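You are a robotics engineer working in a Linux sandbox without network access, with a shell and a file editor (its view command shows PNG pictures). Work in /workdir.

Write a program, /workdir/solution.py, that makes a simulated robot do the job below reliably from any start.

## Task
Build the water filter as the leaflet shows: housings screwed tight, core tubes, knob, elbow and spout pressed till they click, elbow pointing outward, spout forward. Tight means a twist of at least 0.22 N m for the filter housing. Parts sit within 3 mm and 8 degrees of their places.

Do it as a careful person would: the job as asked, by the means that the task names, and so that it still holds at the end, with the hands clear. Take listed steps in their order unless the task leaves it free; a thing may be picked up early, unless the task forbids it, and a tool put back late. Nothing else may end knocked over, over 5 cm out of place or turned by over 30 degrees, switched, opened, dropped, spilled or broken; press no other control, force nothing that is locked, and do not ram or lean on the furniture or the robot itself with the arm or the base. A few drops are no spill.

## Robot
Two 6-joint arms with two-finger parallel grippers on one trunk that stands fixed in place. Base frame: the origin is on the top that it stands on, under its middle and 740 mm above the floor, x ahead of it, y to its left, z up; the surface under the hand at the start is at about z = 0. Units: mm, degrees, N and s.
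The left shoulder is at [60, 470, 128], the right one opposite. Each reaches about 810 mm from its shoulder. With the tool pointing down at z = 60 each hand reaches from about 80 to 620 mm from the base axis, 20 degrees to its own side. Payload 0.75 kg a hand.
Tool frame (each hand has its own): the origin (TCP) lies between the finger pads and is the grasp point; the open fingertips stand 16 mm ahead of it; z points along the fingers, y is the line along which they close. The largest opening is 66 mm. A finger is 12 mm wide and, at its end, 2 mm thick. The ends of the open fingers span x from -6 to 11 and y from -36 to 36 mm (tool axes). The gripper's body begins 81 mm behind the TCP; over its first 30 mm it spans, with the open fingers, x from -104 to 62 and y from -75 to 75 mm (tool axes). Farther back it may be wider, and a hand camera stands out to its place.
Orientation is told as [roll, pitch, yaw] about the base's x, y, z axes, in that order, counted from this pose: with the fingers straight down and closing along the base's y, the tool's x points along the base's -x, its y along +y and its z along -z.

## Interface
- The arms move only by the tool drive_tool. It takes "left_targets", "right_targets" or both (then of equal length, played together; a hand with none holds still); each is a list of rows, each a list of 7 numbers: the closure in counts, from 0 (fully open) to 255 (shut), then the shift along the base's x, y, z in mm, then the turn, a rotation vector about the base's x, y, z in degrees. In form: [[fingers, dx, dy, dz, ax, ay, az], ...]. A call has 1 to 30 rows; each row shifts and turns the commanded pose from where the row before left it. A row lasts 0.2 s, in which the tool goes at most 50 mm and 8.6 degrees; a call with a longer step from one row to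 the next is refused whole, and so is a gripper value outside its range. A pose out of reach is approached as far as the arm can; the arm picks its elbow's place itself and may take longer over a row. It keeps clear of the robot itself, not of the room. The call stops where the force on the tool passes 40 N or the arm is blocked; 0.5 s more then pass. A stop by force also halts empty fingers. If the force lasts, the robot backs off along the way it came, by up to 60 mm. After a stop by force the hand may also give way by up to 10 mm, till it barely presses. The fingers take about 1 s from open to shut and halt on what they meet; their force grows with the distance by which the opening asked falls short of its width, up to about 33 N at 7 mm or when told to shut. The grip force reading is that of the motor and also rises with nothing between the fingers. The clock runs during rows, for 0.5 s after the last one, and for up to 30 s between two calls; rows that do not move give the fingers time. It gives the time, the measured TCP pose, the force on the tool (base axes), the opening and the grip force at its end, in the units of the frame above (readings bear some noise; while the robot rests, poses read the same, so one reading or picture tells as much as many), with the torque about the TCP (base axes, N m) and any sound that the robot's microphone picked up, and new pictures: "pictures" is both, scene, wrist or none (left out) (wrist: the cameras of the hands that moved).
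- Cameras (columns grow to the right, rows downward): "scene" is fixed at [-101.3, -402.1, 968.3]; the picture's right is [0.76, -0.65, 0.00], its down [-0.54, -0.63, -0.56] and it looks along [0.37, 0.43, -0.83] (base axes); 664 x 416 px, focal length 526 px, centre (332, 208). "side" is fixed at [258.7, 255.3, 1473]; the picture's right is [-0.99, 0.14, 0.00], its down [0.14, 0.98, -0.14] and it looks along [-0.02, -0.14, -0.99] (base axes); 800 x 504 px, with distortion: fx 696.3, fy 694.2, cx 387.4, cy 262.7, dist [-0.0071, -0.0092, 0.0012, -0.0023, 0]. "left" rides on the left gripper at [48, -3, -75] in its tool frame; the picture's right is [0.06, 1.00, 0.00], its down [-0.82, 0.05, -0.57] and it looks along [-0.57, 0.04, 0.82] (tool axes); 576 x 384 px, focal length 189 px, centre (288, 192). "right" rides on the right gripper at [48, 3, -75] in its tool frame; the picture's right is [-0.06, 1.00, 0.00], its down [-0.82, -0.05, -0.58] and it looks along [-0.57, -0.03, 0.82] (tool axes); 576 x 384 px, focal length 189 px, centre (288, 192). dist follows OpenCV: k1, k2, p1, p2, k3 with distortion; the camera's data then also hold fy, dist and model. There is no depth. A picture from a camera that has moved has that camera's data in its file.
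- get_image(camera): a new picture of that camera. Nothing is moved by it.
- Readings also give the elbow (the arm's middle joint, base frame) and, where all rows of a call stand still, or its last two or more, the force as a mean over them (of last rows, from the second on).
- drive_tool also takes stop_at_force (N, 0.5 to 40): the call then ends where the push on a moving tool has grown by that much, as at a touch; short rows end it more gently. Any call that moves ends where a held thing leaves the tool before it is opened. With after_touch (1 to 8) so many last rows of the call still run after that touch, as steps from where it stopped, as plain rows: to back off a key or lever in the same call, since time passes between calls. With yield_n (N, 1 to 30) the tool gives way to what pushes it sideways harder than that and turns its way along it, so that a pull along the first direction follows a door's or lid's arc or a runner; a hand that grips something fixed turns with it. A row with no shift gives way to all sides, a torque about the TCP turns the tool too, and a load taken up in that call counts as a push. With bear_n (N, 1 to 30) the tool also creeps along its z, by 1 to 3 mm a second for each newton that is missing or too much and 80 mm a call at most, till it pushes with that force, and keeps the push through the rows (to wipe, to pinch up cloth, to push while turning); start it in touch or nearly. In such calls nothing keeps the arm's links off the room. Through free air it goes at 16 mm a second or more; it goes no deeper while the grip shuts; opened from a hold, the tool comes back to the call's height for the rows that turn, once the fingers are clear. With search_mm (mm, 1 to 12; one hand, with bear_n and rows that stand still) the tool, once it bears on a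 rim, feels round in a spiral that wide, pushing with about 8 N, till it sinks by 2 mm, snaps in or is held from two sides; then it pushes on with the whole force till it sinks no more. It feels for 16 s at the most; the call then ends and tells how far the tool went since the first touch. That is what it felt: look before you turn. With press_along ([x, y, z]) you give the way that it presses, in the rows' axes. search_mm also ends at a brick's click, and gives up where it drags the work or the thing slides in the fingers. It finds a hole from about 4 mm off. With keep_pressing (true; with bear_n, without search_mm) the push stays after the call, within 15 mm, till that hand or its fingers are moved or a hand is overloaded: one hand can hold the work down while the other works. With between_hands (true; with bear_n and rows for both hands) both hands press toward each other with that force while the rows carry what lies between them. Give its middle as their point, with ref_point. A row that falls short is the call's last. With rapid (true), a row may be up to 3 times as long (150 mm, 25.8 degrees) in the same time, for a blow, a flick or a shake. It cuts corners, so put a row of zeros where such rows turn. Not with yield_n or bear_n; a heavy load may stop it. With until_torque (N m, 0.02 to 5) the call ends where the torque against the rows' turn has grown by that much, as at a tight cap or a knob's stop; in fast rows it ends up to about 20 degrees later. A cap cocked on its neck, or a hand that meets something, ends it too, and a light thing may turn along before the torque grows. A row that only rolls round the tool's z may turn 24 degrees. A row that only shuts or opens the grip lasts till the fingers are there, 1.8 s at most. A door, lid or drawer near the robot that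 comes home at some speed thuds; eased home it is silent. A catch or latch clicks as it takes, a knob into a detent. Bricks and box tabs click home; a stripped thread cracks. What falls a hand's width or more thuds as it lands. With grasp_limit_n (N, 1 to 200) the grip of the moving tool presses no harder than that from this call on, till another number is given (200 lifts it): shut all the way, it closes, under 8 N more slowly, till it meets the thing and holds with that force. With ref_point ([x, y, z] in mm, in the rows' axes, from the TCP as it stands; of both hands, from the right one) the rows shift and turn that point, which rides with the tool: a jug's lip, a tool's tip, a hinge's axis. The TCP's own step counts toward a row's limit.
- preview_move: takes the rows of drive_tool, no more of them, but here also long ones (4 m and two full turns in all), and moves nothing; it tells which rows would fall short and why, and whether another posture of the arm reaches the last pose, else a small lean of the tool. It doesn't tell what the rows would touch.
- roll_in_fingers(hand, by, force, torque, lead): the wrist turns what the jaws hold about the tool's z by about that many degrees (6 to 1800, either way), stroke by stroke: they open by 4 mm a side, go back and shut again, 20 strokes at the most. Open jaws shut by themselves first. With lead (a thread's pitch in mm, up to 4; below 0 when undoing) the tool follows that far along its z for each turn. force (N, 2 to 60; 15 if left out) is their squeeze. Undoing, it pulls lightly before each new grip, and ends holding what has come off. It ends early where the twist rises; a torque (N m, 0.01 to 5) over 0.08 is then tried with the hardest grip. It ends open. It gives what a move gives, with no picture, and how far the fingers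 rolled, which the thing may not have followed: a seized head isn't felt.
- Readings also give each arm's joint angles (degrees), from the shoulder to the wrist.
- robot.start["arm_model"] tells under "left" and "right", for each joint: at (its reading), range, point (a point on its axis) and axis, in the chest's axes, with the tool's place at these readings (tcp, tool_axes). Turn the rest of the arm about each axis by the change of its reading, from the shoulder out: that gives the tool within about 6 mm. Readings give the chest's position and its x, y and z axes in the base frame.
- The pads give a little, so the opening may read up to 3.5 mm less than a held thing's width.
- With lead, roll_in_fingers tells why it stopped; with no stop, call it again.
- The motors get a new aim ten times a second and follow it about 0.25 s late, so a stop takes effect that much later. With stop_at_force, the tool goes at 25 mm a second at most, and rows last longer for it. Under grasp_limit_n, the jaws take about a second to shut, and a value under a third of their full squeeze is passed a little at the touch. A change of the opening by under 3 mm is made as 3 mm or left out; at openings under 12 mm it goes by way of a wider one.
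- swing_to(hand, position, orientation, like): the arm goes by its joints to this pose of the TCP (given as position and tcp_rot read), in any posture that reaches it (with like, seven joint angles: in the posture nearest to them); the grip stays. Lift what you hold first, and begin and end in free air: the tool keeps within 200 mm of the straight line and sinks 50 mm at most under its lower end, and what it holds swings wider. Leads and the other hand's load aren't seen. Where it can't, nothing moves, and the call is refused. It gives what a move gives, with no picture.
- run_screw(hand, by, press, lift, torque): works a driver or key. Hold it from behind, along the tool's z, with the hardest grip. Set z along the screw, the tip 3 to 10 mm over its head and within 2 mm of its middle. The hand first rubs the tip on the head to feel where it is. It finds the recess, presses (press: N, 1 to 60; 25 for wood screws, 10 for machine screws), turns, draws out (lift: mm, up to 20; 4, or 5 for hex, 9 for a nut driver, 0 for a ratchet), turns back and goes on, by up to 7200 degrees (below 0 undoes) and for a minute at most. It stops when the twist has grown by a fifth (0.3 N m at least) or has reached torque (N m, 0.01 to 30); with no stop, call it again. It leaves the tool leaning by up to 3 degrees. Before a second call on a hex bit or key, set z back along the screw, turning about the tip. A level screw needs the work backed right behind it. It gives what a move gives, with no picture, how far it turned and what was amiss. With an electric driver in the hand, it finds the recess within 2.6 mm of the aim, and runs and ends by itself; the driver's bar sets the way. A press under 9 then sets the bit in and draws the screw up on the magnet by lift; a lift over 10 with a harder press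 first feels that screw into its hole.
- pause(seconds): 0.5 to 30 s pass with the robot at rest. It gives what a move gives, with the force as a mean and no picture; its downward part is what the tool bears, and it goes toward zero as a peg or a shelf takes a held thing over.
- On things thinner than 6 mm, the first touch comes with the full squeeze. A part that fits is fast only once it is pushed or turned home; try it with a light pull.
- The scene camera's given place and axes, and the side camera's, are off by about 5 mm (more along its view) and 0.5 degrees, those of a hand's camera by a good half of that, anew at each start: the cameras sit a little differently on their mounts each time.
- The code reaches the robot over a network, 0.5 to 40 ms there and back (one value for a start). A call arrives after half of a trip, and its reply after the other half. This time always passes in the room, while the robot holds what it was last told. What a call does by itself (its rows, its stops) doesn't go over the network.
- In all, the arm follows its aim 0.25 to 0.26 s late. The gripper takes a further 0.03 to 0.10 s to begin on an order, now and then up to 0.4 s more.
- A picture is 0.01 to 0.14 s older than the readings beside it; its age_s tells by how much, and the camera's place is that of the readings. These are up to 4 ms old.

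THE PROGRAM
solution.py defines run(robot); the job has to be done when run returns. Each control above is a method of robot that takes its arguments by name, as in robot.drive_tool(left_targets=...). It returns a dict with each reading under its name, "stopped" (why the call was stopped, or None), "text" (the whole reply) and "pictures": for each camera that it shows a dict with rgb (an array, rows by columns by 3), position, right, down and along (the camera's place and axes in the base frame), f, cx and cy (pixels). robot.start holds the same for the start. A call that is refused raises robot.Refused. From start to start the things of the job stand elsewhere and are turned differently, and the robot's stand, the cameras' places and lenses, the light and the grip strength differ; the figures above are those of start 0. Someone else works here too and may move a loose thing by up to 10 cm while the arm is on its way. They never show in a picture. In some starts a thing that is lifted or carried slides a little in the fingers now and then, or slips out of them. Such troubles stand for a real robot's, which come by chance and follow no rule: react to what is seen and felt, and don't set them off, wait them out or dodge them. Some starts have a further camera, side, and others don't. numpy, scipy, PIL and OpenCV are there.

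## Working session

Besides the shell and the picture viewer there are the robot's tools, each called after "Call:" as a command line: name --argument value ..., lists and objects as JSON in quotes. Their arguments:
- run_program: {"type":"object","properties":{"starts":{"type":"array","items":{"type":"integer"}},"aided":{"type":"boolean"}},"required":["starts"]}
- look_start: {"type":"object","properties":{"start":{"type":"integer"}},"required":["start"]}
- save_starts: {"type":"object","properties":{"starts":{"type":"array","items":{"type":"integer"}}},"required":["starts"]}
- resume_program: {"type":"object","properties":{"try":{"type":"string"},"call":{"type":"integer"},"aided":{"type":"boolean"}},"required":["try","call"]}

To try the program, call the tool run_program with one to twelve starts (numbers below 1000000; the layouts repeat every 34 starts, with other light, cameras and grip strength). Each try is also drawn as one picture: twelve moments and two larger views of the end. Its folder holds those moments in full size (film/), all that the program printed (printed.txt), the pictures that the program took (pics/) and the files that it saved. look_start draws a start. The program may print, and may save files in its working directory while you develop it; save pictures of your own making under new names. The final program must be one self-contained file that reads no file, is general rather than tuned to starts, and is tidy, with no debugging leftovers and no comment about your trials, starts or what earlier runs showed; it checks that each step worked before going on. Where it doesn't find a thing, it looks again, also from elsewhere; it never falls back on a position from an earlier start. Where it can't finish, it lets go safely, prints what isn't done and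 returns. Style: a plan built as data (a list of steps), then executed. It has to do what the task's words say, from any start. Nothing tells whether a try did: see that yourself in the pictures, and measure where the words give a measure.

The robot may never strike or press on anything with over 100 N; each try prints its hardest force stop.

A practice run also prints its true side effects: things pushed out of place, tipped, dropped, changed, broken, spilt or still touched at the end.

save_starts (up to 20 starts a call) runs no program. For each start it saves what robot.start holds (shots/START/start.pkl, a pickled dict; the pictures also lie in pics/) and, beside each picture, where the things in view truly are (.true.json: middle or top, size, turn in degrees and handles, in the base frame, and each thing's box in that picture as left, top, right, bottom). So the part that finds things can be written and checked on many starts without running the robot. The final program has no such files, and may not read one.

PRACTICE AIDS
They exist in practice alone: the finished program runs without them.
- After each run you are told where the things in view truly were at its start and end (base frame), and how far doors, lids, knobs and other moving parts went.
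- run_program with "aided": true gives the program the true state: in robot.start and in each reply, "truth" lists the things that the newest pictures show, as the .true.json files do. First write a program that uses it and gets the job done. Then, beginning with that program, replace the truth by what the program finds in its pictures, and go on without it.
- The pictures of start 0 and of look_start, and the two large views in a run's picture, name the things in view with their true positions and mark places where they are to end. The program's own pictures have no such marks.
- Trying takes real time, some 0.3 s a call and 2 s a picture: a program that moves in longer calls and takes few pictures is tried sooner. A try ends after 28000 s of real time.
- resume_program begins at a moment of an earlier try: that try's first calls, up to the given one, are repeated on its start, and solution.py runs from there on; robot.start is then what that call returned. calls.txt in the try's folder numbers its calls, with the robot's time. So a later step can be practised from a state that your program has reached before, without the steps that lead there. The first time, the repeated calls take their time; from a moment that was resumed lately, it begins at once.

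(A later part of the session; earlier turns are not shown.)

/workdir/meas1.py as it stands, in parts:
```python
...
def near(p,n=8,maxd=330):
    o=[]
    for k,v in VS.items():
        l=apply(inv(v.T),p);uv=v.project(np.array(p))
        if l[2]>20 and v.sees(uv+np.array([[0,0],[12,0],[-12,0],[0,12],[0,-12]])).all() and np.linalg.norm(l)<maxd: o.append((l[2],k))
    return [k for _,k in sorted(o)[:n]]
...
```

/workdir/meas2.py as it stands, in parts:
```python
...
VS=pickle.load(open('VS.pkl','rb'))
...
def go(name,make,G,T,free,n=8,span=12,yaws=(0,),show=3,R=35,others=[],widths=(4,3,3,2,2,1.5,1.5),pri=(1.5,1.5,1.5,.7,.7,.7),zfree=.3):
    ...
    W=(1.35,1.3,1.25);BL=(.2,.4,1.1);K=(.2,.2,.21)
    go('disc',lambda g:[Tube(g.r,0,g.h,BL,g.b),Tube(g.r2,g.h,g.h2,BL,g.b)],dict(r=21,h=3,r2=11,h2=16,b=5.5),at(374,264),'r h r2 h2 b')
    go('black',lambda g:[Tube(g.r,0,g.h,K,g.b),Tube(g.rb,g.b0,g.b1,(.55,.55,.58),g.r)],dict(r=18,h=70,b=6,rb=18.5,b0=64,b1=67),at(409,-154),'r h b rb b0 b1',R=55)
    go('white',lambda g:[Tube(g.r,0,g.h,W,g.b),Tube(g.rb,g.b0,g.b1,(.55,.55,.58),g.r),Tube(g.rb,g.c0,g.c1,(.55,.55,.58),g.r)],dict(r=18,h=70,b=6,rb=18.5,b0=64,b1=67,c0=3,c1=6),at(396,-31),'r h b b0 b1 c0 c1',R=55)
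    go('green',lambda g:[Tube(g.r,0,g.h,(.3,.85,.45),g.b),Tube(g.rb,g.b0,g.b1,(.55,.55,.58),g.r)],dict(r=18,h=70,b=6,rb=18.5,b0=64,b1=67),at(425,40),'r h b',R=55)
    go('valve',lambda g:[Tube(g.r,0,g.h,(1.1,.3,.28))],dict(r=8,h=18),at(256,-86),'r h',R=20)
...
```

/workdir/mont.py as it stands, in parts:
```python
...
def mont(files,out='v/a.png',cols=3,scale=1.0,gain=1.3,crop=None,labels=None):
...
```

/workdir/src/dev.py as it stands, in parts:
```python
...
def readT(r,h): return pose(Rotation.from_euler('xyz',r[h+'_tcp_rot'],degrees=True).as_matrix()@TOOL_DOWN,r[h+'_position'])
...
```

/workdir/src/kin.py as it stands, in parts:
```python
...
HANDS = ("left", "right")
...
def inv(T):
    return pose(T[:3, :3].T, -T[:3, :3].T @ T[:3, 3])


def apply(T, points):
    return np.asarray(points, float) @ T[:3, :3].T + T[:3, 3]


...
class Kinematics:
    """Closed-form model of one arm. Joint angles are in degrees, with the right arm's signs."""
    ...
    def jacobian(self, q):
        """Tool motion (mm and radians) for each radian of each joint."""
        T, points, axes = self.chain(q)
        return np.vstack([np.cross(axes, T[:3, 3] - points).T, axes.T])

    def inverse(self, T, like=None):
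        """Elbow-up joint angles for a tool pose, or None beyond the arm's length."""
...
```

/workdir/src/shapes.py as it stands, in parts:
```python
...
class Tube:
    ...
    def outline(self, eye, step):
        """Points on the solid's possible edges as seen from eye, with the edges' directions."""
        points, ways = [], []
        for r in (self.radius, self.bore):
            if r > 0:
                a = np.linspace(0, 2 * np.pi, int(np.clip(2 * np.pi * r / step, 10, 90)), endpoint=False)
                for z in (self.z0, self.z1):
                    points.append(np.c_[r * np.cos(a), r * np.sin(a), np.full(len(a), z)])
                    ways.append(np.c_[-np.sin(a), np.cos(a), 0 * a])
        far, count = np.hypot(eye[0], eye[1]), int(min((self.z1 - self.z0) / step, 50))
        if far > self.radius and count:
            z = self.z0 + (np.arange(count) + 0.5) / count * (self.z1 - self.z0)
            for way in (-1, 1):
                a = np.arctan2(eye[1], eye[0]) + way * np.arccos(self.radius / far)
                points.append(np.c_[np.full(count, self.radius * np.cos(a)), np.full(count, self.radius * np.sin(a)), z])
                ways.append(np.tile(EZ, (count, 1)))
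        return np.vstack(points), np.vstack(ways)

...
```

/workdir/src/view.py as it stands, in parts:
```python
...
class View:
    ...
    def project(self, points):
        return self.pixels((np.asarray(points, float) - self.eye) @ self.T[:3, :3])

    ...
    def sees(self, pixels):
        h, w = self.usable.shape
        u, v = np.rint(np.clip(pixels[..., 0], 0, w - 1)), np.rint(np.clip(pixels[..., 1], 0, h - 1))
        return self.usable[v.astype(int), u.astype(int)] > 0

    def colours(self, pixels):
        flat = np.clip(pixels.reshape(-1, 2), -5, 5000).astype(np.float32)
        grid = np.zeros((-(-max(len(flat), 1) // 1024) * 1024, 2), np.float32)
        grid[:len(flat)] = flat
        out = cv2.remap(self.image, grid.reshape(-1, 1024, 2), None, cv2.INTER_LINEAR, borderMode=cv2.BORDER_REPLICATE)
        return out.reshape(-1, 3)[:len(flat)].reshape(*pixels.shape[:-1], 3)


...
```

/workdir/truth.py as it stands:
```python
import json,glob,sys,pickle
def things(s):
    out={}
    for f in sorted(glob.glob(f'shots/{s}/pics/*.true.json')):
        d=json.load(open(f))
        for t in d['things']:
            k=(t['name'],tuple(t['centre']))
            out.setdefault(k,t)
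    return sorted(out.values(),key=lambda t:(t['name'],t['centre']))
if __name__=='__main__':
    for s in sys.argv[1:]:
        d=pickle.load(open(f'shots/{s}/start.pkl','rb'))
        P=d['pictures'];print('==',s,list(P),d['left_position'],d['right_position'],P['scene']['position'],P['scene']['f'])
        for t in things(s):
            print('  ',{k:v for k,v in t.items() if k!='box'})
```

```bash
cd /workdir; sed -i 's/count = np.hypot(eye\[0\], eye\[1\]), int(min((self.z1 - self.z0) \/ step, 50))/count = np.hypot(eye[0], eye[1]), int(np.clip((self.z1 - self.z0) \/ step, 0, 50))/' src/shapes.py; grep -n "count = np.hypot" src/shapes.py; python3 - <<'E'
import re
s=open('meas2.py').read()
s=s.replace("""    go('disc'""","""    #go('disc'""").replace("""    go('black'""","""    #go('black'""").replace("'r h b b0 b1 c0 c1',R=55","'r h b',R=55")
open('meas2.py','w').write(s)
E
time python3 meas2.py
```

```text
48:        far, count = np.hypot(eye[0], eye[1]), int(np.clip((self.z1 - self.z0) / step, 0, 50))
rms 0.33 r=18.17(0.03) h=70.84(0.06) b=5.62(0.09)
rms 0.33 r=18.17(0.03) h=70.85(0.06) b=5.70(0.09)
white [395.49 -31.65   0.71] [-0.01 -0.17 -0.29]
    colour [1.35 1.3  1.25] -> [1.56 1.5  1.45]
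    colour [0.55 0.55 0.58] -> [0.8  0.82 0.85]
    colour [0.55 0.55 0.58] -> [0.8  0.82 0.85]
rms 0.26 r=18.35(0.03) h=70.67(0.07) b=7.73(0.07)
rms 0.25 r=18.35(0.03) h=70.71(0.06) b=7.73(0.07)
green [425.37  39.64   0.67] [ 0.06 -0.08 -0.34]
    colour [0.3  0.85 0.45] -> [0.44 0.89 0.57]
    colour [0.55 0.55 0.58] -> [0.8  0.86 0.86]
rms 0.19 r=7.74(0.03) h=16.36(0.21)
rms 0.19 r=7.73(0.03) h=16.37(0.22)
valve [256.13 -86.87   0.18] [-0.01 -0.    0.02]
    colour [1.1  0.3  0.28] -> [1.14 0.38 0.35]
rms 0.32 r=7.66(0.07) h=15.68(0.25)
rms 0.32 r=7.66(0.07) h=15.71(0.24)
strainer [ 87.22 -86.47   0.28] [ 0.   -0.   -0.02]
    colour [1.2 0.9 0.2] -> [1.13 0.89 0.29]
rms 0.21 r=13.18(0.05) h=15.09(0.16)
rms 0.21 r=13.16(0.05) h=15.05(0.16)
knob [ 500.19 -174.5     1.13] [ 0.   -0.    0.05]
    colour [0.2  0.2  0.21] -> [0.27 0.29 0.31]
rms 0.4 r=16.26(0.05) h=22.71(0.22) r2=10.27(0.05) h2=35.79(0.22) zb=32.82(0.24) l=31.94(0.24) rb=5.55(0.09)
rms 0.37 r=16.30(0.06) h=22.07(0.21) r2=10.36(0.05) h2=33.54(0.21) zb=28.45(0.29) l=30.60(0.13) rb=5.36(0.11)
elbow [274.26 563.76  -0.36] [-0.01 -0.   28.66]
    colour [1.35 1.3  1.25] -> [1.07 1.04 1.03]
    colour [1.35 1.3  1.25] -> [1.07 1.04 1.03]
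    colour [1.35 1.3  1.25] -> [1.07 1.04 1.03]
real	0m4.882s
user	0m8.175s
sys	0m0.563s
```

View /workdir/v/a.png

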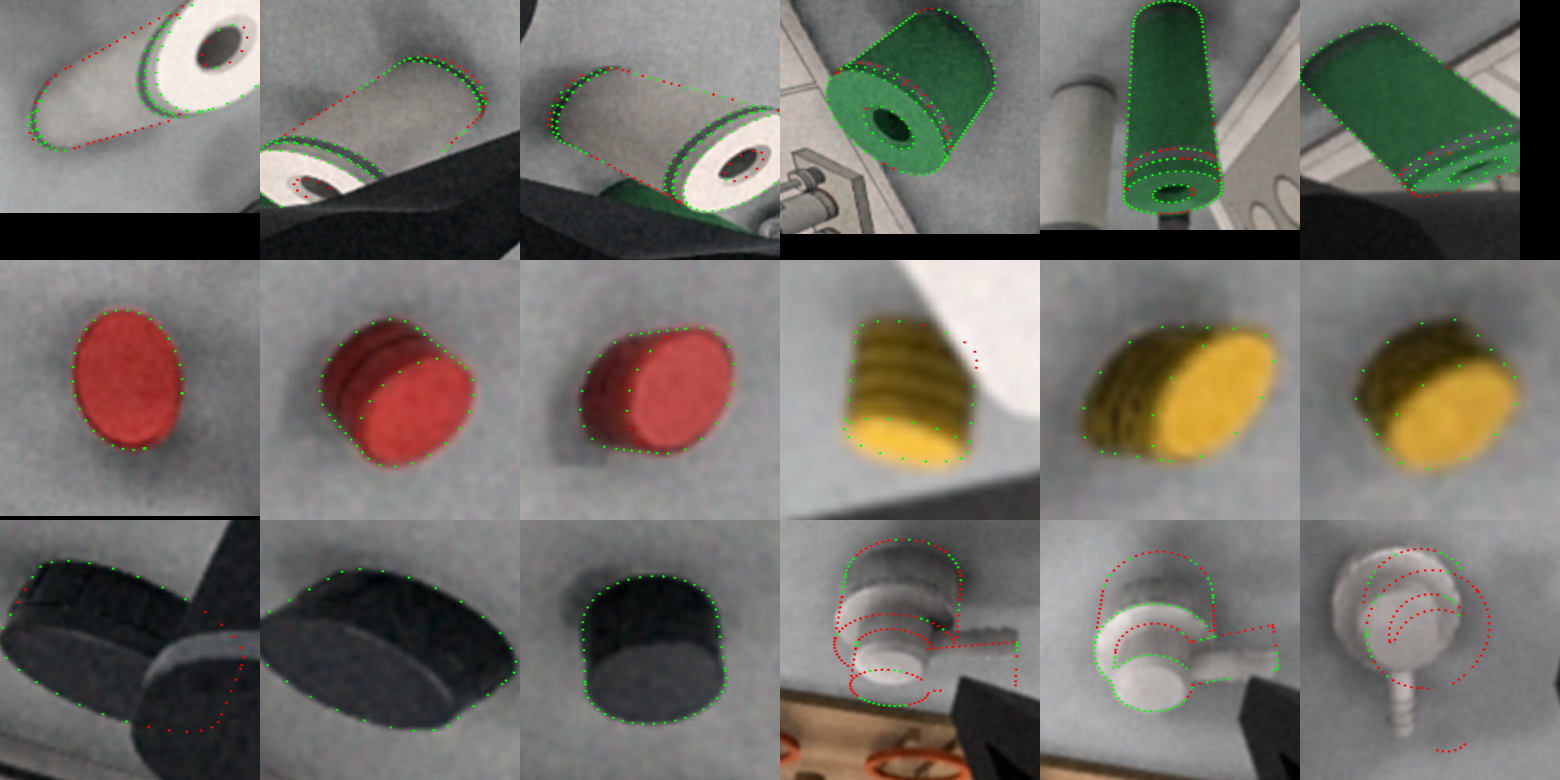

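```bash
cd /workdir; cat > m3.py <<'E'
exec(open('meas2.py').read().split("ims=[]\ndef go")[0])
def crops(p,R,n=6,maxd=400,S=300,gain=140):
    ims=[];lab=[]
    for k in near(p,n,maxd):
        v=VS[k];uv=v.project(np.array(p,float));z=apply(inv(v.T),p)[2];r=188/z*R
        Mx=np.array([[S/2/r,0,S/2-uv[0]*S/2/r],[0,S/2/r,S/2-uv[1]*S/2/r]])
        ims.append(np.clip(cv2.warpAffine(v.image[:,:,::-1],Mx,(S,S),flags=cv2.INTER_CUBIC)*gain,0,255).astype('uint8'));lab.append(k)
    return ims,lab
if __name__=='__main__':
    I=[];L=[]
    for p,R in(((276,564,15),35),((370,155,15),75),((296,-161,28),80)):
        i,l=crops(p,R,5);I+=i;L+=l
    mont(I,'v/b.png',cols=5,gain=1,labels=L)
E
python3 m3.py
```

```text
(no output)
```

View /workdir/v/b.png

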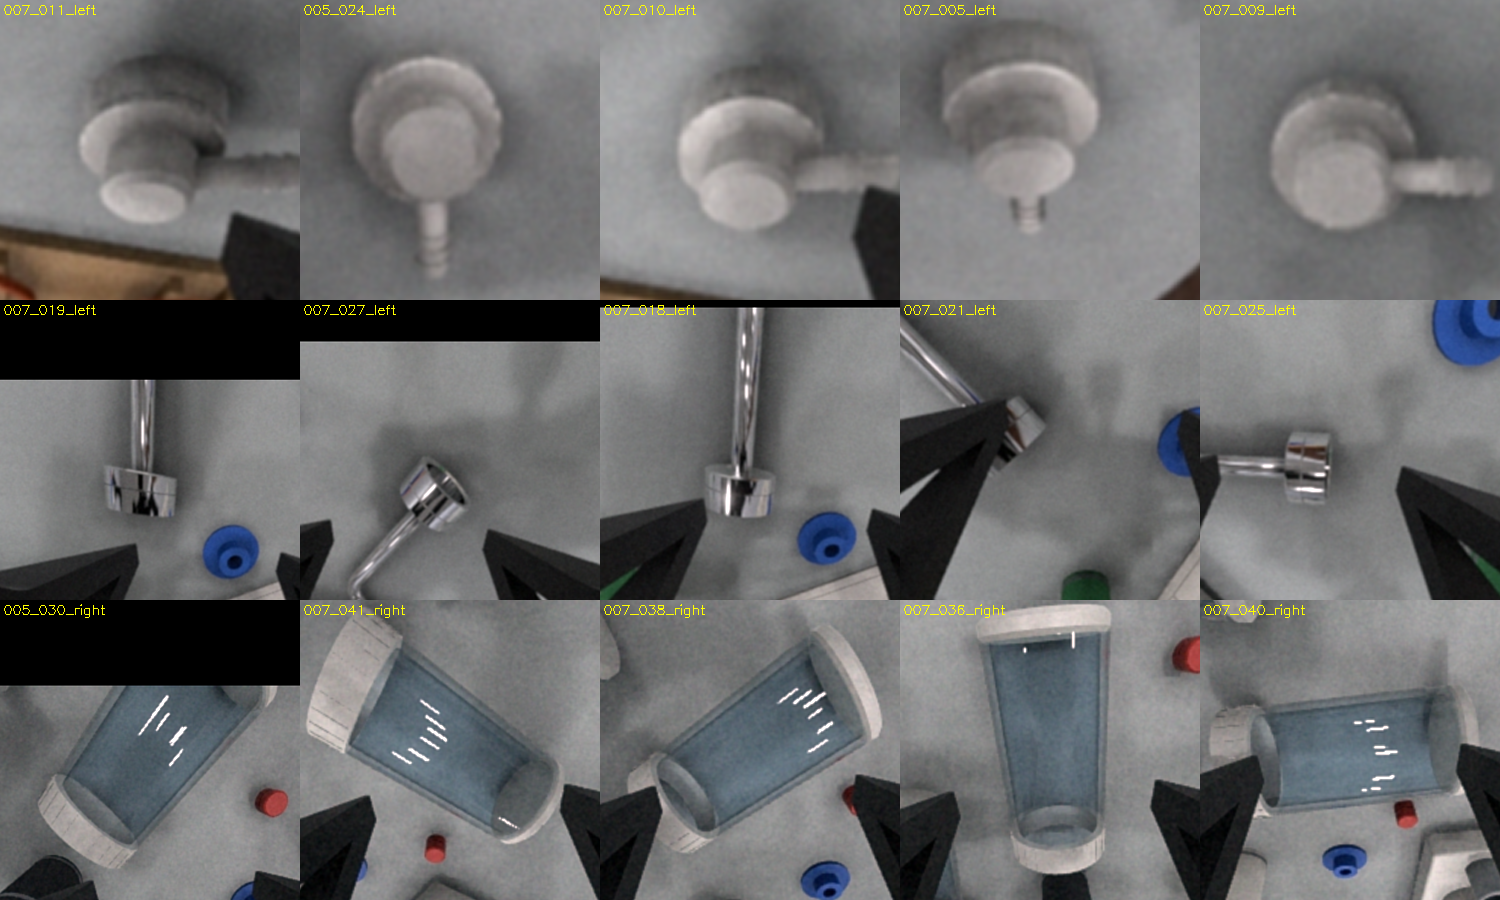

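```bash
cd /workdir; cat > m4.py <<'E'
from truth import things
import numpy as np
S={'L':np.array([60,470]),'R':np.array([60,-470])}
for s in range(34):
    T=things(s);b=[t for t in T if t['name']=='filter base'][0]
    a=np.radians(b['yaw']);R=np.array([[np.cos(a),-np.sin(a)],[np.sin(a),np.cos(a)]])
    P=[R@[x,18.5]+b['centre'][:2] for x in(-143,-85,0,85,143)]
    d=lambda p:'%d/%d'%tuple(np.linalg.norm(np.array(p[:2])-S[h]) for h in 'LR')
    o=f"{s:2d} ({b['centre'][0]:.0f},{b['centre'][1]:.0f},{b['yaw']:.0f}) "+' '.join(d(p) for p in P)
    o+=' | H '+' '.join(d(t['centre'])+('u' if t['tilt']!=90 else '')+('!%d'%t['tilt'] if t['tilt'] not in(0,90) else '') for t in T if t['name']=='filter housing')
    far=[t['name'].split()[0][:3]+d(t['centre']) for t in T if min(np.linalg.norm(np.array(t['centre'][:2])-S[h]) for h in 'LR')>575 and t['name']!='filter base']
    near=[t['name'].split()[0][:3]+d(t['centre']) for t in T if min(np.linalg.norm(np.array(t['centre'][:2])-S[h]) for h in 'LR')<170]
    odd=[(t['name'],t['tilt'],t['foot_top_z']) for t in T if t['name']!='filter housing' and t['tilt']!=0]
    print(o,'| far',*far,'| near',*near,odd or '')
E
python3 m4.py
```

```text
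 0 (308,10,-90) 414/677 460/624 531/549 606/476 659/429 | H 619/321 837/356 | far che670/598 top599/609 | near 
 1 (322,69,-85) 371/733 416/682 488/609 563/539 615/494 | H 678/278 759/382 | far top640/609 | near 
 2 (308,10,-90) 414/677 460/624 531/549 606/476 659/429 | H 826/169 788/354 | far | near fil826/169 
 3 (299,13,-90) 406/676 452/623 524/547 600/474 652/426 | H 759/221 782/308 | far | near top136/820 whi836/165 
 4 (253,17,-98) 389/667 433/610 502/528 575/447 627/392 | H 758/194 889/480 | far | near 
 5 (328,-18,-90) 448/660 494/608 565/535 640/465 692/421 | H 499/466 850/454 | far top605/651 whi667/613 | near 
 6 (236,-53,2) 510/431 515/441 534/469 565/509 592/543 | H 737/242 866/297 | far | near 
 7 (281,205,-93) 275/853 303/797 357/715 422/634 470/579 | H 536/418 723/517 | far bla649/596 top588/656 | near top145/828 
 8 (308,110,-90) 343/770 382/716 447/638 518/562 569/511 | H 543/404 752/273 | far top581/638 | near 
 9 (250,48,-92) 351/693 398/638 471/557 547/478 601/426 | H 785/162 784/261 | far | near fil785/162 
10 (239,105,-80) 280/739 332/686 412/610 493/538 549/490 | H 653/295 764/392 | far top651/604 | near 
11 (308,60,-90) 377/723 420/670 489/593 562/518 613/469 | H 531/416 782/374 | far | near 
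12 (267,76,-92) 341/725 384/670 454/590 528/511 581/458 | H 626/324 740/233 | far | near 
13 (225,-12,-79) 372/621 428/569 512/496 596/427 653/383 | H 834/230 766/410u | far | near 
14 (325,-19,-87) 441/655 490/605 564/533 641/466 694/424 | H 700/243 779/330 | far top630/581 | near 
15 (315,21,-88) 406/689 453/636 525/562 600/491 653/446 | H 798/288 984/467 | far top590/627 | near 
16 (328,-31,-96) 470/652 512/599 578/522 649/448 699/400 | H 508/434 877/386 | far top584/672 | near 
17 (263,69,-90) 340/717 385/662 458/582 534/505 587/453 | H 675/313 853/376 | far | near 
18 (314,58,-90) 382/724 425/670 493/594 566/520 618/471 | H 719/235 714/391 | far top641/629 | near 
19 (308,10,-90) 414/677 460/624 531/549 606/476 659/429 | H 677/263 846/224u | far top603/603 | near 
20 (317,18,-89) 412/687 457/635 529/560 603/489 656/443 | H 662/291 786/429 | far che696/578 top627/615 | near 
21 (254,21,-90) 372/668 421/613 496/535 574/458 628/407 | H 762/179 704/471 | far | near 
22 (308,10,-90) 414/677 460/624 531/549 606/476 659/429 | H 564/414 735/369 | far whi638/595 | near 
23 (142,13,90) 603/345 545/403 461/487 377/571 320/629 | H 860/315 867/469 | far top638/592 | near che817/161 sea166/808 
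24 (172,112,-90) 251/736 302/679 381/596 461/513 517/457 | H 689/255 673/388 | far | near sea168/931 
25 (251,17,75) 601/378 551/436 480/521 414/606 374/664 | H 806/222 713/534 | far che625/599 | near 
26 (288,66,-89) 357/721 401/667 472/590 547/514 600/465 | H 795/178 805/361 | far bla618/668 | near 
27 (354,26,-90) 433/711 475/659 542/586 614/516 665/471 | H 862/204 867/403u | far | near top164/933 
28 (255,-28,-89) 412/622 463/568 541/491 621/417 676/369 | H 730/210 866/467 | far | near che796/166 
29 (281,49,-89) 365/703 411/649 484/571 560/496 613/447 | H 473/469 724/312 | far inl621/600 | near 
30 (256,26,89) 612/394 557/447 477/527 400/608 350/664 | H 723/355 834/343u | far | near 
31 (308,122,-91) 338/782 375/727 438/648 507/571 557/520 | H 394/551 781/358 | far top594/650 | near 
32 (308,10,-90) 414/677 460/624 531/549 606/476 659/429 | H 744/380 834/343u | far gre668/598 top601/659 | near 
33 (306,-22,-89) 436/646 484/594 558/520 635/450 688/405 | H 797/161 837/315 | far che637/655 | near fil797/161 top128/926 
```

```bash
cd /workdir; cat > m5.py <<'E'
exec(open('base0.py').read().split("if __name__")[0])
for s in(0,9,24,26):
  L=pickle.load(open(f'runs/006_start{s}/log.pkl','rb'))
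  for h in HANDS:
    K=Kinematics(L[0][2],h);E=[];TA=[];Q=[]
    for n,k,r,_ in L[1:]:
        if k.get('cmd') and k['cmd'][0]==h:
            q=K.inverse(readT(r,h));qc=K.inverse(k['cmd'][1]);J=K.jacobian(q)
            tau=J.T@np.r_[np.array(r[h+'_contact_force'])/1000,r[h+'_wrist_torque']]
            E.append(qc-q);TA.append(tau);Q.append(q)
    E=np.array(E);TA=np.array(TA);o=[]
    for j in range(6):
        A=np.c_[E[:,j],np.ones(len(E))];c=np.linalg.lstsq(A,TA[:,j],rcond=None)[0];o.append('%.2f%+.2f(%.2f)'%(c[0],c[1],np.std(A@c-TA[:,j])))
    print(s,h,*o)
print(np.c_[Q,E,TA][:36])
print(L[5][2]['text'])
E
python3 m5.py
```

```text
0 left -0.08-0.05(0.50) 0.14+0.87(1.26) -1.15+0.98(4.04) 0.00+0.04(0.21) 0.13+0.68(2.80) -0.03-0.01(0.04)
0 right 0.04-0.12(0.44) 0.42+0.72(1.12) -0.93+0.98(4.04) -0.04-0.04(0.16) 0.61+0.90(2.73) 0.01-0.00(0.04)
9 left -0.26-0.22(0.41) 0.16+1.11(1.57) -1.38+1.08(4.54) -0.06+0.04(0.20) -0.28+0.78(3.15) -0.01-0.01(0.04)
9 right -0.13+0.06(0.44) 0.47+1.03(1.30) -0.45+0.33(4.63) -0.02-0.01(0.16) -0.23-0.14(3.25) -0.01-0.00(0.04)
24 left -0.26-0.09(0.39) 0.22+0.26(0.87) -4.64-1.23(2.26) -0.06+0.01(0.23) 2.25+0.17(2.12) -0.02-0.00(0.03)
24 right 0.02+0.04(0.53) 0.60+1.75(1.81) -1.49+0.54(5.04) -0.07-0.02(0.19) -0.25+0.34(3.82) -0.02-0.01(0.04)
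26 left 0.02-0.08(0.32) 0.24+0.63(1.27) -3.10+0.48(3.34) -0.05+0.03(0.21) 0.77+0.69(2.53) -0.02-0.01(0.03)
26 right 0.16-0.15(0.46) 0.43+0.94(1.27) -1.05+1.12(4.03) -0.01-0.01(0.12) 0.35+0.79(2.94) 0.01+0.00(0.04)
[[  -1.1   -22.22  110.77    0.9    91.57   -1.08    1.1    -0.28    1.41   -0.9    -1.24    1.08   -0.05   -0.31   -3.53   -0.04   -2.32    0.03]
 [  41.65   -7.37   96.35    1.09   90.78    2.36    0.86    0.97    0.64   -1.09   -1.37    0.15    0.06    1.24    4.06    0.08    1.65    0.01]
 [  61.58   19.86   74.41   -4.09   55.02  -29.18    0.8     0.74    0.29   -2.39   -2.06    2.08   -0.32    0.51    3.61   -0.05    2.76    0.  ]
 [  54.38   22.93   70.76   12.37   55.13  -68.9     0.51   -0.11    1.45   -1.14   -3.3     0.96    0.66    1.34    4.75   -0.23    3.03   -0.  ]
 [  48.9    20.07   62.47    0.83   81.59  -22.01    0.62   -1.8     0.98   -1.8    -1.53    1.27   -0.07    3.68    2.52   -0.01    0.19   -0.01]
 [  66.53   -7.22  107.05    7.77   67.17  -82.31    0.88   -1.32    2.11   -0.97   -3.65    0.64   -0.76    0.04   -3.82   -0.16   -2.34    0.01]
 [  61.47   -3.13   95.79   -5.56   58.57    8.4     0.41    0.93    0.01   -1.79   -0.59    1.47   -0.38    1.26    4.38    0.12    2.29    0.04]
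 [  72.64    7.8    89.39    2.19   60.41   14.14    0.52    1.29   -0.65   -0.91   -0.27    0.85   -0.04    1.06    4.43   -0.22    2.54   -0.09]
 [  60.85   11.15   74.97    3.55   78.85   12.97    0.59    0.95    0.23   -1.08   -0.71    0.49    0.67    1.63    5.02    0.06    3.      0.01]
 [  60.65   37.61   33.98    0.4   107.12   25.66    0.11    1.64   -1.81   -0.85    0.64    0.02    0.29    2.99    5.49    0.19    4.73   -0.05]
 [  65.42    1.17  102.41   23.62   53.55   -5.03    0.42   -0.55    0.15   -0.89   -1.      0.16   -1.2     0.32   -3.61    0.05   -2.29   -0.04]
 [  63.66   36.69   43.96    4.32   86.05   14.98    0.12    1.48   -2.41   -1.08    1.34    0.25    0.23    2.95    5.92   -0.04    4.65   -0.04]
 [  60.77   19.19   60.16    0.81   96.93  -10.61    0.29   -2.1     2.     -1.31   -1.32   -0.09    0.37   -1.25   -5.07    0.29   -4.1     0.02]
 [  74.75   -2.96   99.24   -3.12   54.67   16.46    0.78   -0.81    0.99   -1.67   -0.87    1.82    0.36    0.76   -2.23   -0.04   -1.86   -0.08]
 [  64.83   34.08   32.89    0.73  104.77   14.98   -0.     -0.79    2.66   -0.8    -1.62   -0.35    0.47    0.13    1.36    0.21    1.71    0.03]
 [  65.36   15.01   82.89   12.27   52.45   19.83    0.21   -0.77   -0.23   -0.78   -0.29    0.44   -0.76    0.36   -4.38    0.02   -3.06   -0.04]
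 [  72.4     8.55   93.47   11.49   51.65    1.14    0.14   -0.72    0.29   -1.03   -0.98    0.1    -0.86   -0.22   -4.31    0.18   -2.62    0.09]
 [  56.23    8.3    86.08   -5.22   54.59  -28.93    0.31    0.84   -0.07   -2.63   -1.75    1.69   -0.01    1.3     4.66    0.25    3.01    0.08]
 [  60.62   16.83   64.26    1.19   94.61   26.87    0.04    0.46    0.26   -0.35   -0.42    0.05    0.14    1.72    4.81   -0.06    3.01   -0.02]
 [  79.81   30.15   56.03  -17.19   66.29   80.15   -0.52    1.8    -3.36    0.9     1.33   -0.97   -1.39    1.65    5.05    0.26    4.13    0.05]
 [  67.03    7.41   84.62    2.67   58.63  100.39   -0.73   -1.24    1.03    2.08   -1.45   -1.65   -0.1     0.27   -4.16   -0.09   -2.87   -0.09]
 [  66.56  -12.42  111.51  -11.11   54.43   53.17   -0.18    0.29    0.05   -0.3    -0.59    0.2     0.36    0.17   -3.62    0.02   -2.14    0.1 ]
 [  69.75   28.2    55.99   -2.23   87.48   66.87   -0.12    1.01   -0.97    0.66    0.33   -0.16   -0.36    2.42    5.67   -0.05    3.9    -0.02]
 [  68.36   13.51   76.17   10.71   72.13    8.16    0.06   -0.95    0.28   -0.69   -0.69   -0.46   -0.8    -0.45   -4.73   -0.01   -3.32    0.01]
 [  73.54   11.34   91.76   -7.63   49.3    79.17   -0.21    0.43   -0.32    0.96   -0.17   -0.98   -0.24   -0.7    -2.54   -0.1    -1.25    0.05]
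 [  73.42    3.08   89.81   -1.     70.67   19.66    0.45   -0.71   -0.15   -0.94   -0.53    0.6    -0.37    3.08    1.65   -0.22   -0.46   -0.02]
 [  59.65   30.43   41.51    2.38  105.01  -31.98    0.47   -0.15    1.64   -1.55   -1.91    0.17    0.38    2.52    5.55    0.13    4.48    0.01]
 [  59.59   13.31   74.12    1.17   78.56   46.15   -0.1    -0.96    0.1     0.18   -0.04   -0.14   -0.     -0.82   -4.78   -0.06   -3.21   -0.03]
 [  65.24   15.61   80.04   -1.     56.24  -27.06    0.66    0.71    0.27   -1.77   -0.98    1.28   -0.41   -2.28   -1.49   -0.14   -0.13    0.02]
 [  53.05  -11.31  104.04   -8.18   59.04  -12.54    0.19   -0.49    0.95   -1.88   -1.16    1.84    0.24   -0.1    -3.78   -0.04   -2.7     0.05]
 [  69.55   41.15   25.69    4.22  103.      8.42    0.34   -0.66    2.78   -0.7    -1.9    -0.17    0.37    2.76    4.59   -0.07    4.53    0.  ]
 [  54.11   13.21   78.7     1.08   58.5   -15.76    0.62   -1.53    0.81   -1.77   -1.22    1.61   -0.15   -0.11   -4.55   -0.06   -3.17    0.  ]
 [  52.55   19.86   64.94   -2.75   83.88   25.44   -0.04    1.26   -0.97   -0.38    0.2     0.45   -0.09    1.89    5.08   -0.03    3.29   -0.04]
 [  67.21   31.37   47.34    1.88  105.53  -48.8     0.27   -0.55    1.66   -1.44   -2.26   -0.5     0.09    2.3     5.28    0.01    3.85   -0.02]
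 [  69.83   -5.85   99.29   -1.73   65.05  -39.06    0.36   -0.71    1.56   -1.59   -2.79    1.34   -0.12   -0.33   -4.3    -0.05   -2.56    0.02]
 [  63.42   29.97   57.97    0.97   91.58 -120.05    0.12   -0.94    2.26   -0.43   -3.7     0.     -0.07    2.35    5.58    0.05    3.7     0.07]]
t: 7.4
left_position: [297.6, 253.8, 230.3]
left_tcp_rot: [-0.5, 0.4, -39.5]
left_contact_force: [-8.2, 8.0, -5.8]
left_wrist_torque: [0.19, 0.3, 0.04]
left_width: 66.0
left_gripper_force: 0.1
left_joint angles: [42.0, -7.0, 0.0, 97.6, 0.6, 89.8, 2.4]
left_elbow: [77.1, 455.0, 432.9]
right_position: [300.5, -472.3, 235.7]
right_tcp_rot: [1.0, 0.2, -0.2]
right_contact_force: [9.3, 0.9, 2.5]
right_wrist_torque: [-0.09, -0.29, -0.02]
right_width: 66.0
right_gripper_force: 0.1
right_joint angles: [-1.4, -22.3, 0.0, 110.8, 1.0, 91.7, -1.2]
right_elbow: [1.0, -468.9, 427.9]
left joints allow a turn about the tool's z of: [170.0, -170.0]
chest position: [-0.1, -0.2, 128.3]
chest axes: [[1.0, 0.0, 0.0], [0.0, 1.0, 0.0], [0.0, 0.0, 1.0]]
```

```bash
cd /workdir; cat > m6.py <<'E'
exec(open('m3.py').read().split("if __name__=='__main__':\n    I=")[0])
I=[];L=[]
for p,R in(((322,446,18),50),((266,359,40),70),((380,360,20),70)):
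    i,l=crops(p,R,4,S=380);I+=i;L+=l
mont(I,'v/b.png',cols=4,gain=1,labels=L)
E
python3 m6.py
```

```text
(no output)
```

View /workdir/v/b.png

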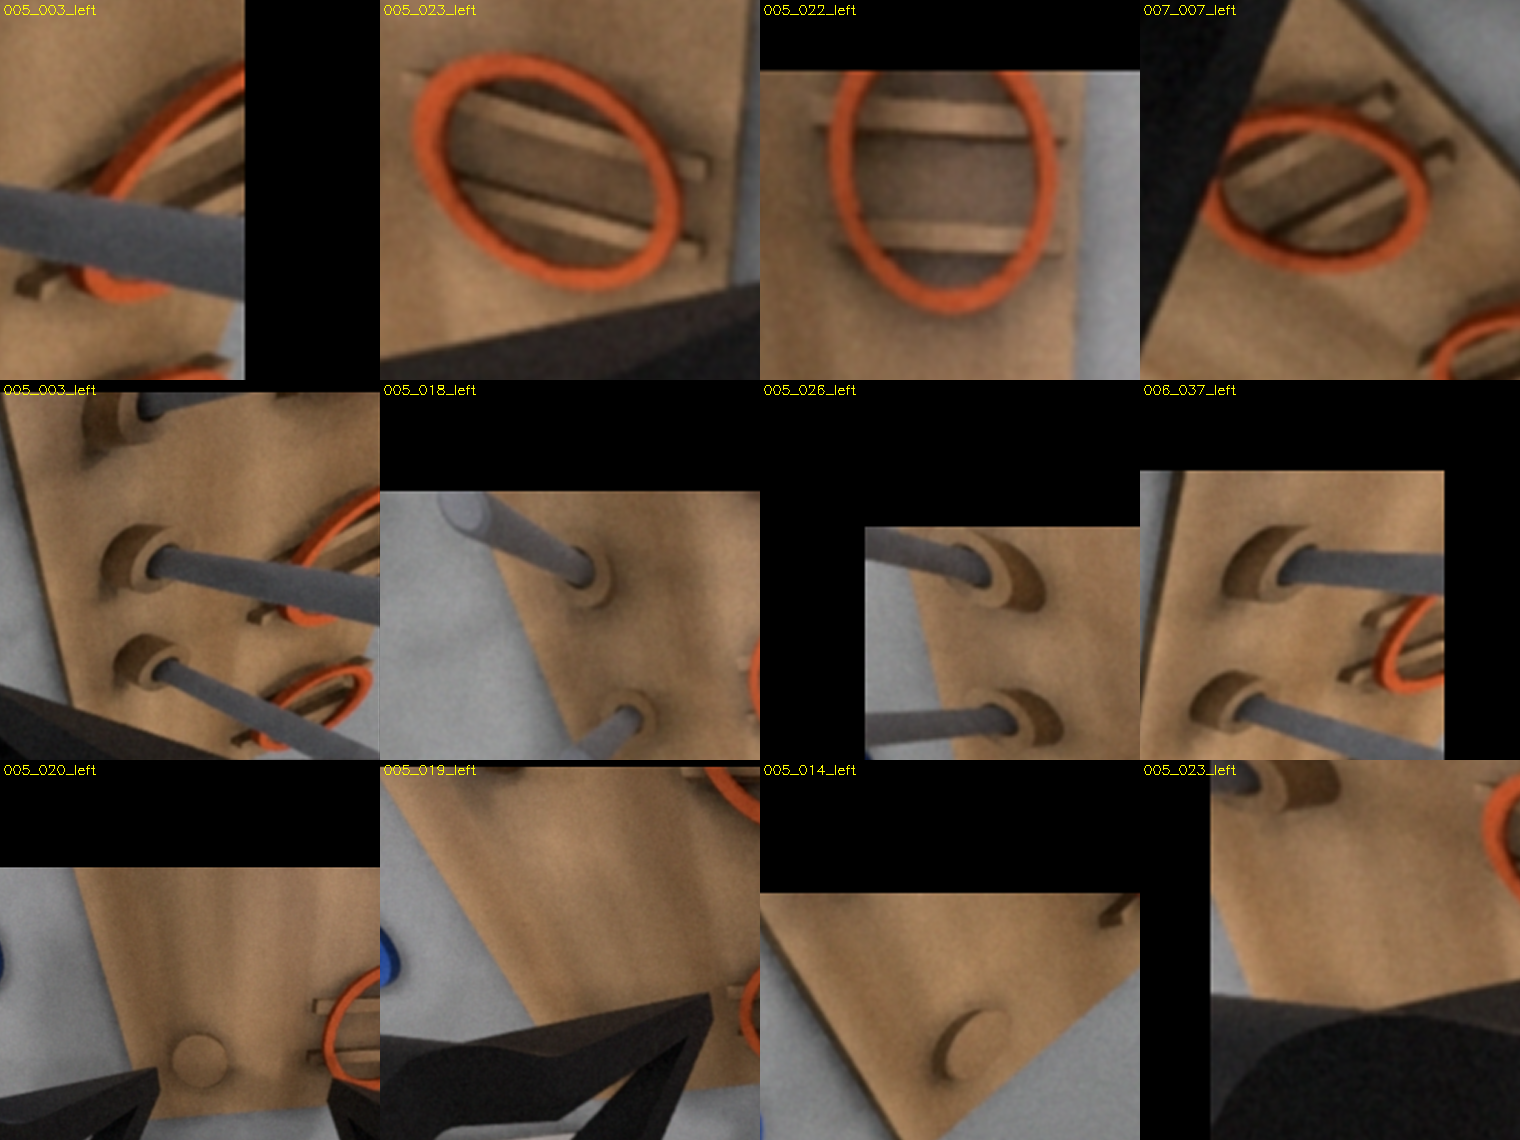

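```bash
cd /workdir; cat > m7.py <<'E'
exec(open('m3.py').read().split("if __name__=='__main__':\n    I=")[0])
def ortho(v,c,R,z,S=380,gain=140):
    X,Y=np.meshgrid(np.linspace(R,-R,S),np.linspace(R,-R,S),indexing='ij')
    uv=v.project(np.stack([X+c[0],Y+c[1],0*X+z],-1));im=np.clip(v.colours(uv)[...,::-1]*gain*v.sees(uv)[...,None],0,255).astype('uint8').copy()
    st=10 if R<90 else 50
    for x in np.arange(np.ceil((c[0]-R)/st)*st,c[0]+R,st):
        for y in np.arange(np.ceil((c[1]-R)/st)*st,c[1]+R,st):
            cv2.circle(im,(int((c[1]+R-y)/2/R*S),int((c[0]+R-x)/2/R*S)),2 if x%50==0 and y%50==0 else 1,(0,255,255) if x%50==0 and y%50==0 else (255,255,0),-1)
    return im
if __name__=='__main__':
    I=[];L=[]
    for c,R,z,n in(((322,410),180,8,3),((350,170),85,10,3)):
        for k in near((*c,z),n+3,330)[1:n+1]: I.append(ortho(VS[k],c,R,z,510));L.append(k)
    mont(I,'v/b.png',cols=3,gain=1,labels=L)
E
python3 m7.py
```

```text
(no output)
```

View /workdir/v/b.png

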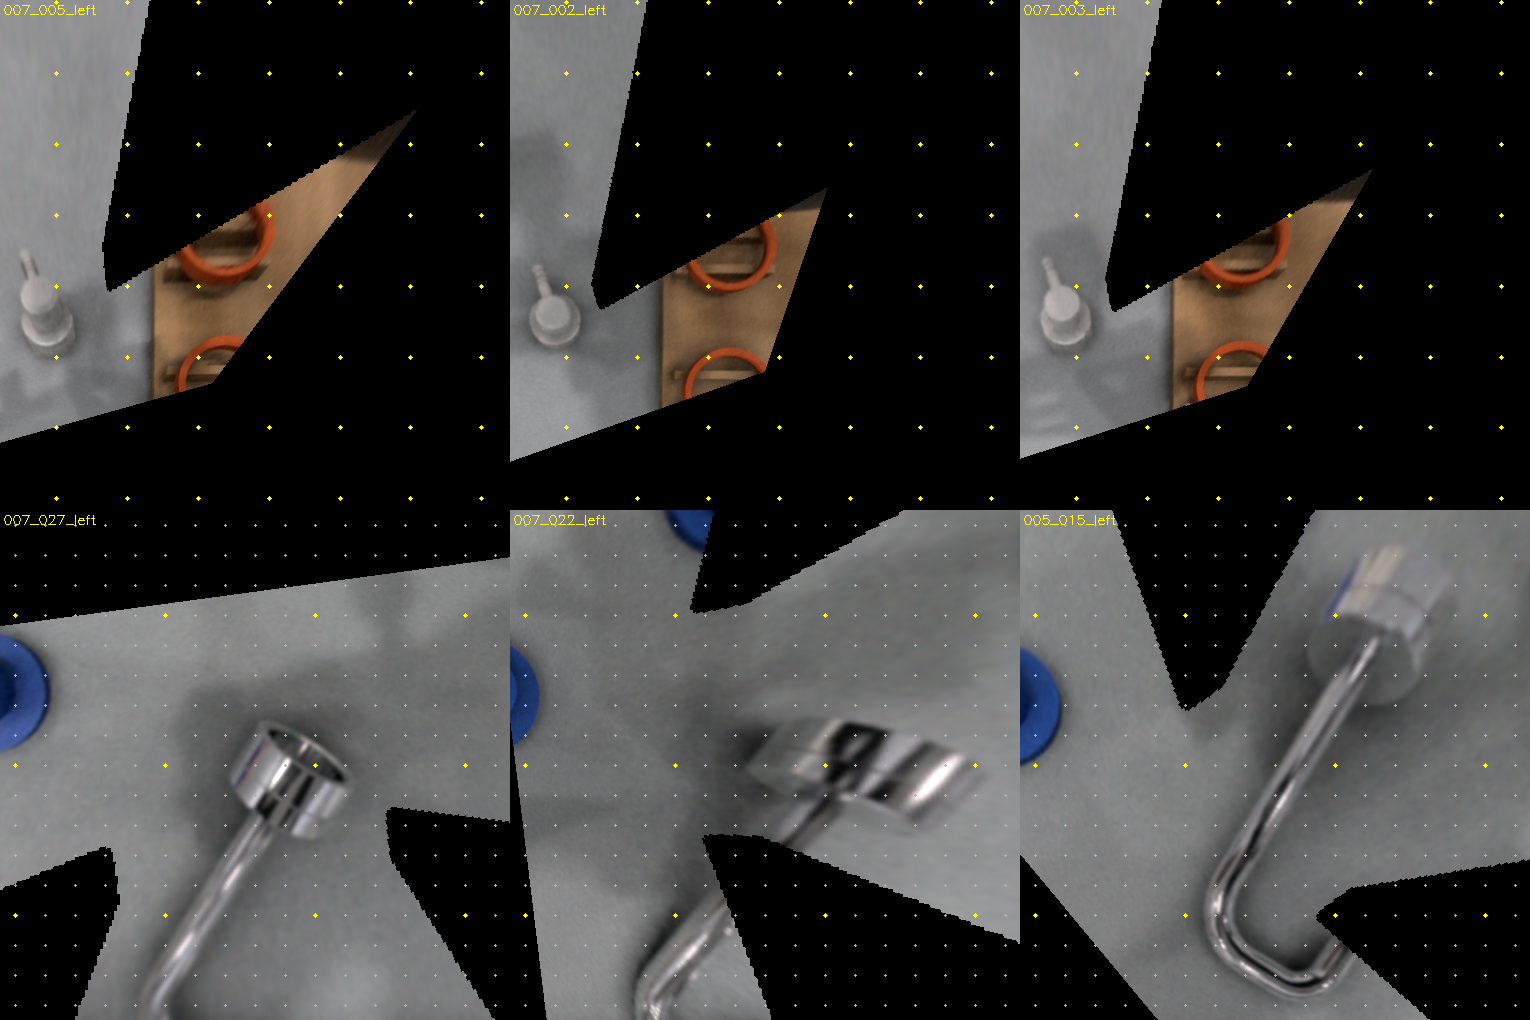

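```bash
cd /workdir; cat > m8.py <<'E'
exec(open('m3.py').read().split("if __name__=='__main__':\n    I=")[0])
import warnings;warnings.simplefilter('ignore')
def mosaic(c,R,z,S=700,gain=150,maxd=330,st=10):
    X,Y=np.meshgrid(np.linspace(R,-R,S),np.linspace(R,-R,S),indexing='ij');P=np.stack([X+c[0],Y+c[1],0*X+z],-1);A=[]
    for k,v in VS.items():
        if np.linalg.norm(v.eye[:2]-c)>R+200: continue
        uv=v.project(P);d=P-v.eye;n=np.linalg.norm(d,axis=-1)
        m=v.sees(uv)&(n<maxd)&(-d[...,2]/n>.7)
        if m.mean()>.1: A.append(np.where(m[...,None],v.colours(uv),np.nan).astype('float16'))
    im=np.clip(np.nan_to_num(np.nanmedian(np.array(A[:24],'float32'),0))[...,::-1]*gain,0,255).astype('uint8').copy()
    for x in np.arange(np.ceil((c[0]-R)/st)*st,c[0]+R,st):
        for y in np.arange(np.ceil((c[1]-R)/st)*st,c[1]+R,st):
            b=x%50==0 and y%50==0
            cv2.circle(im,(int((c[1]+R-y)/2/R*S),int((c[0]+R-x)/2/R*S)),2 if b else 0,(0,255,255) if b else (255,255,0),-1)
    return im
if __name__=='__main__':
    mont([mosaic((325,400),175,8,maxd=400),mosaic((365,165),70,6)],'v/b.png',cols=2,gain=1)
E
python3 m8.py
```

```text
(no output)
```

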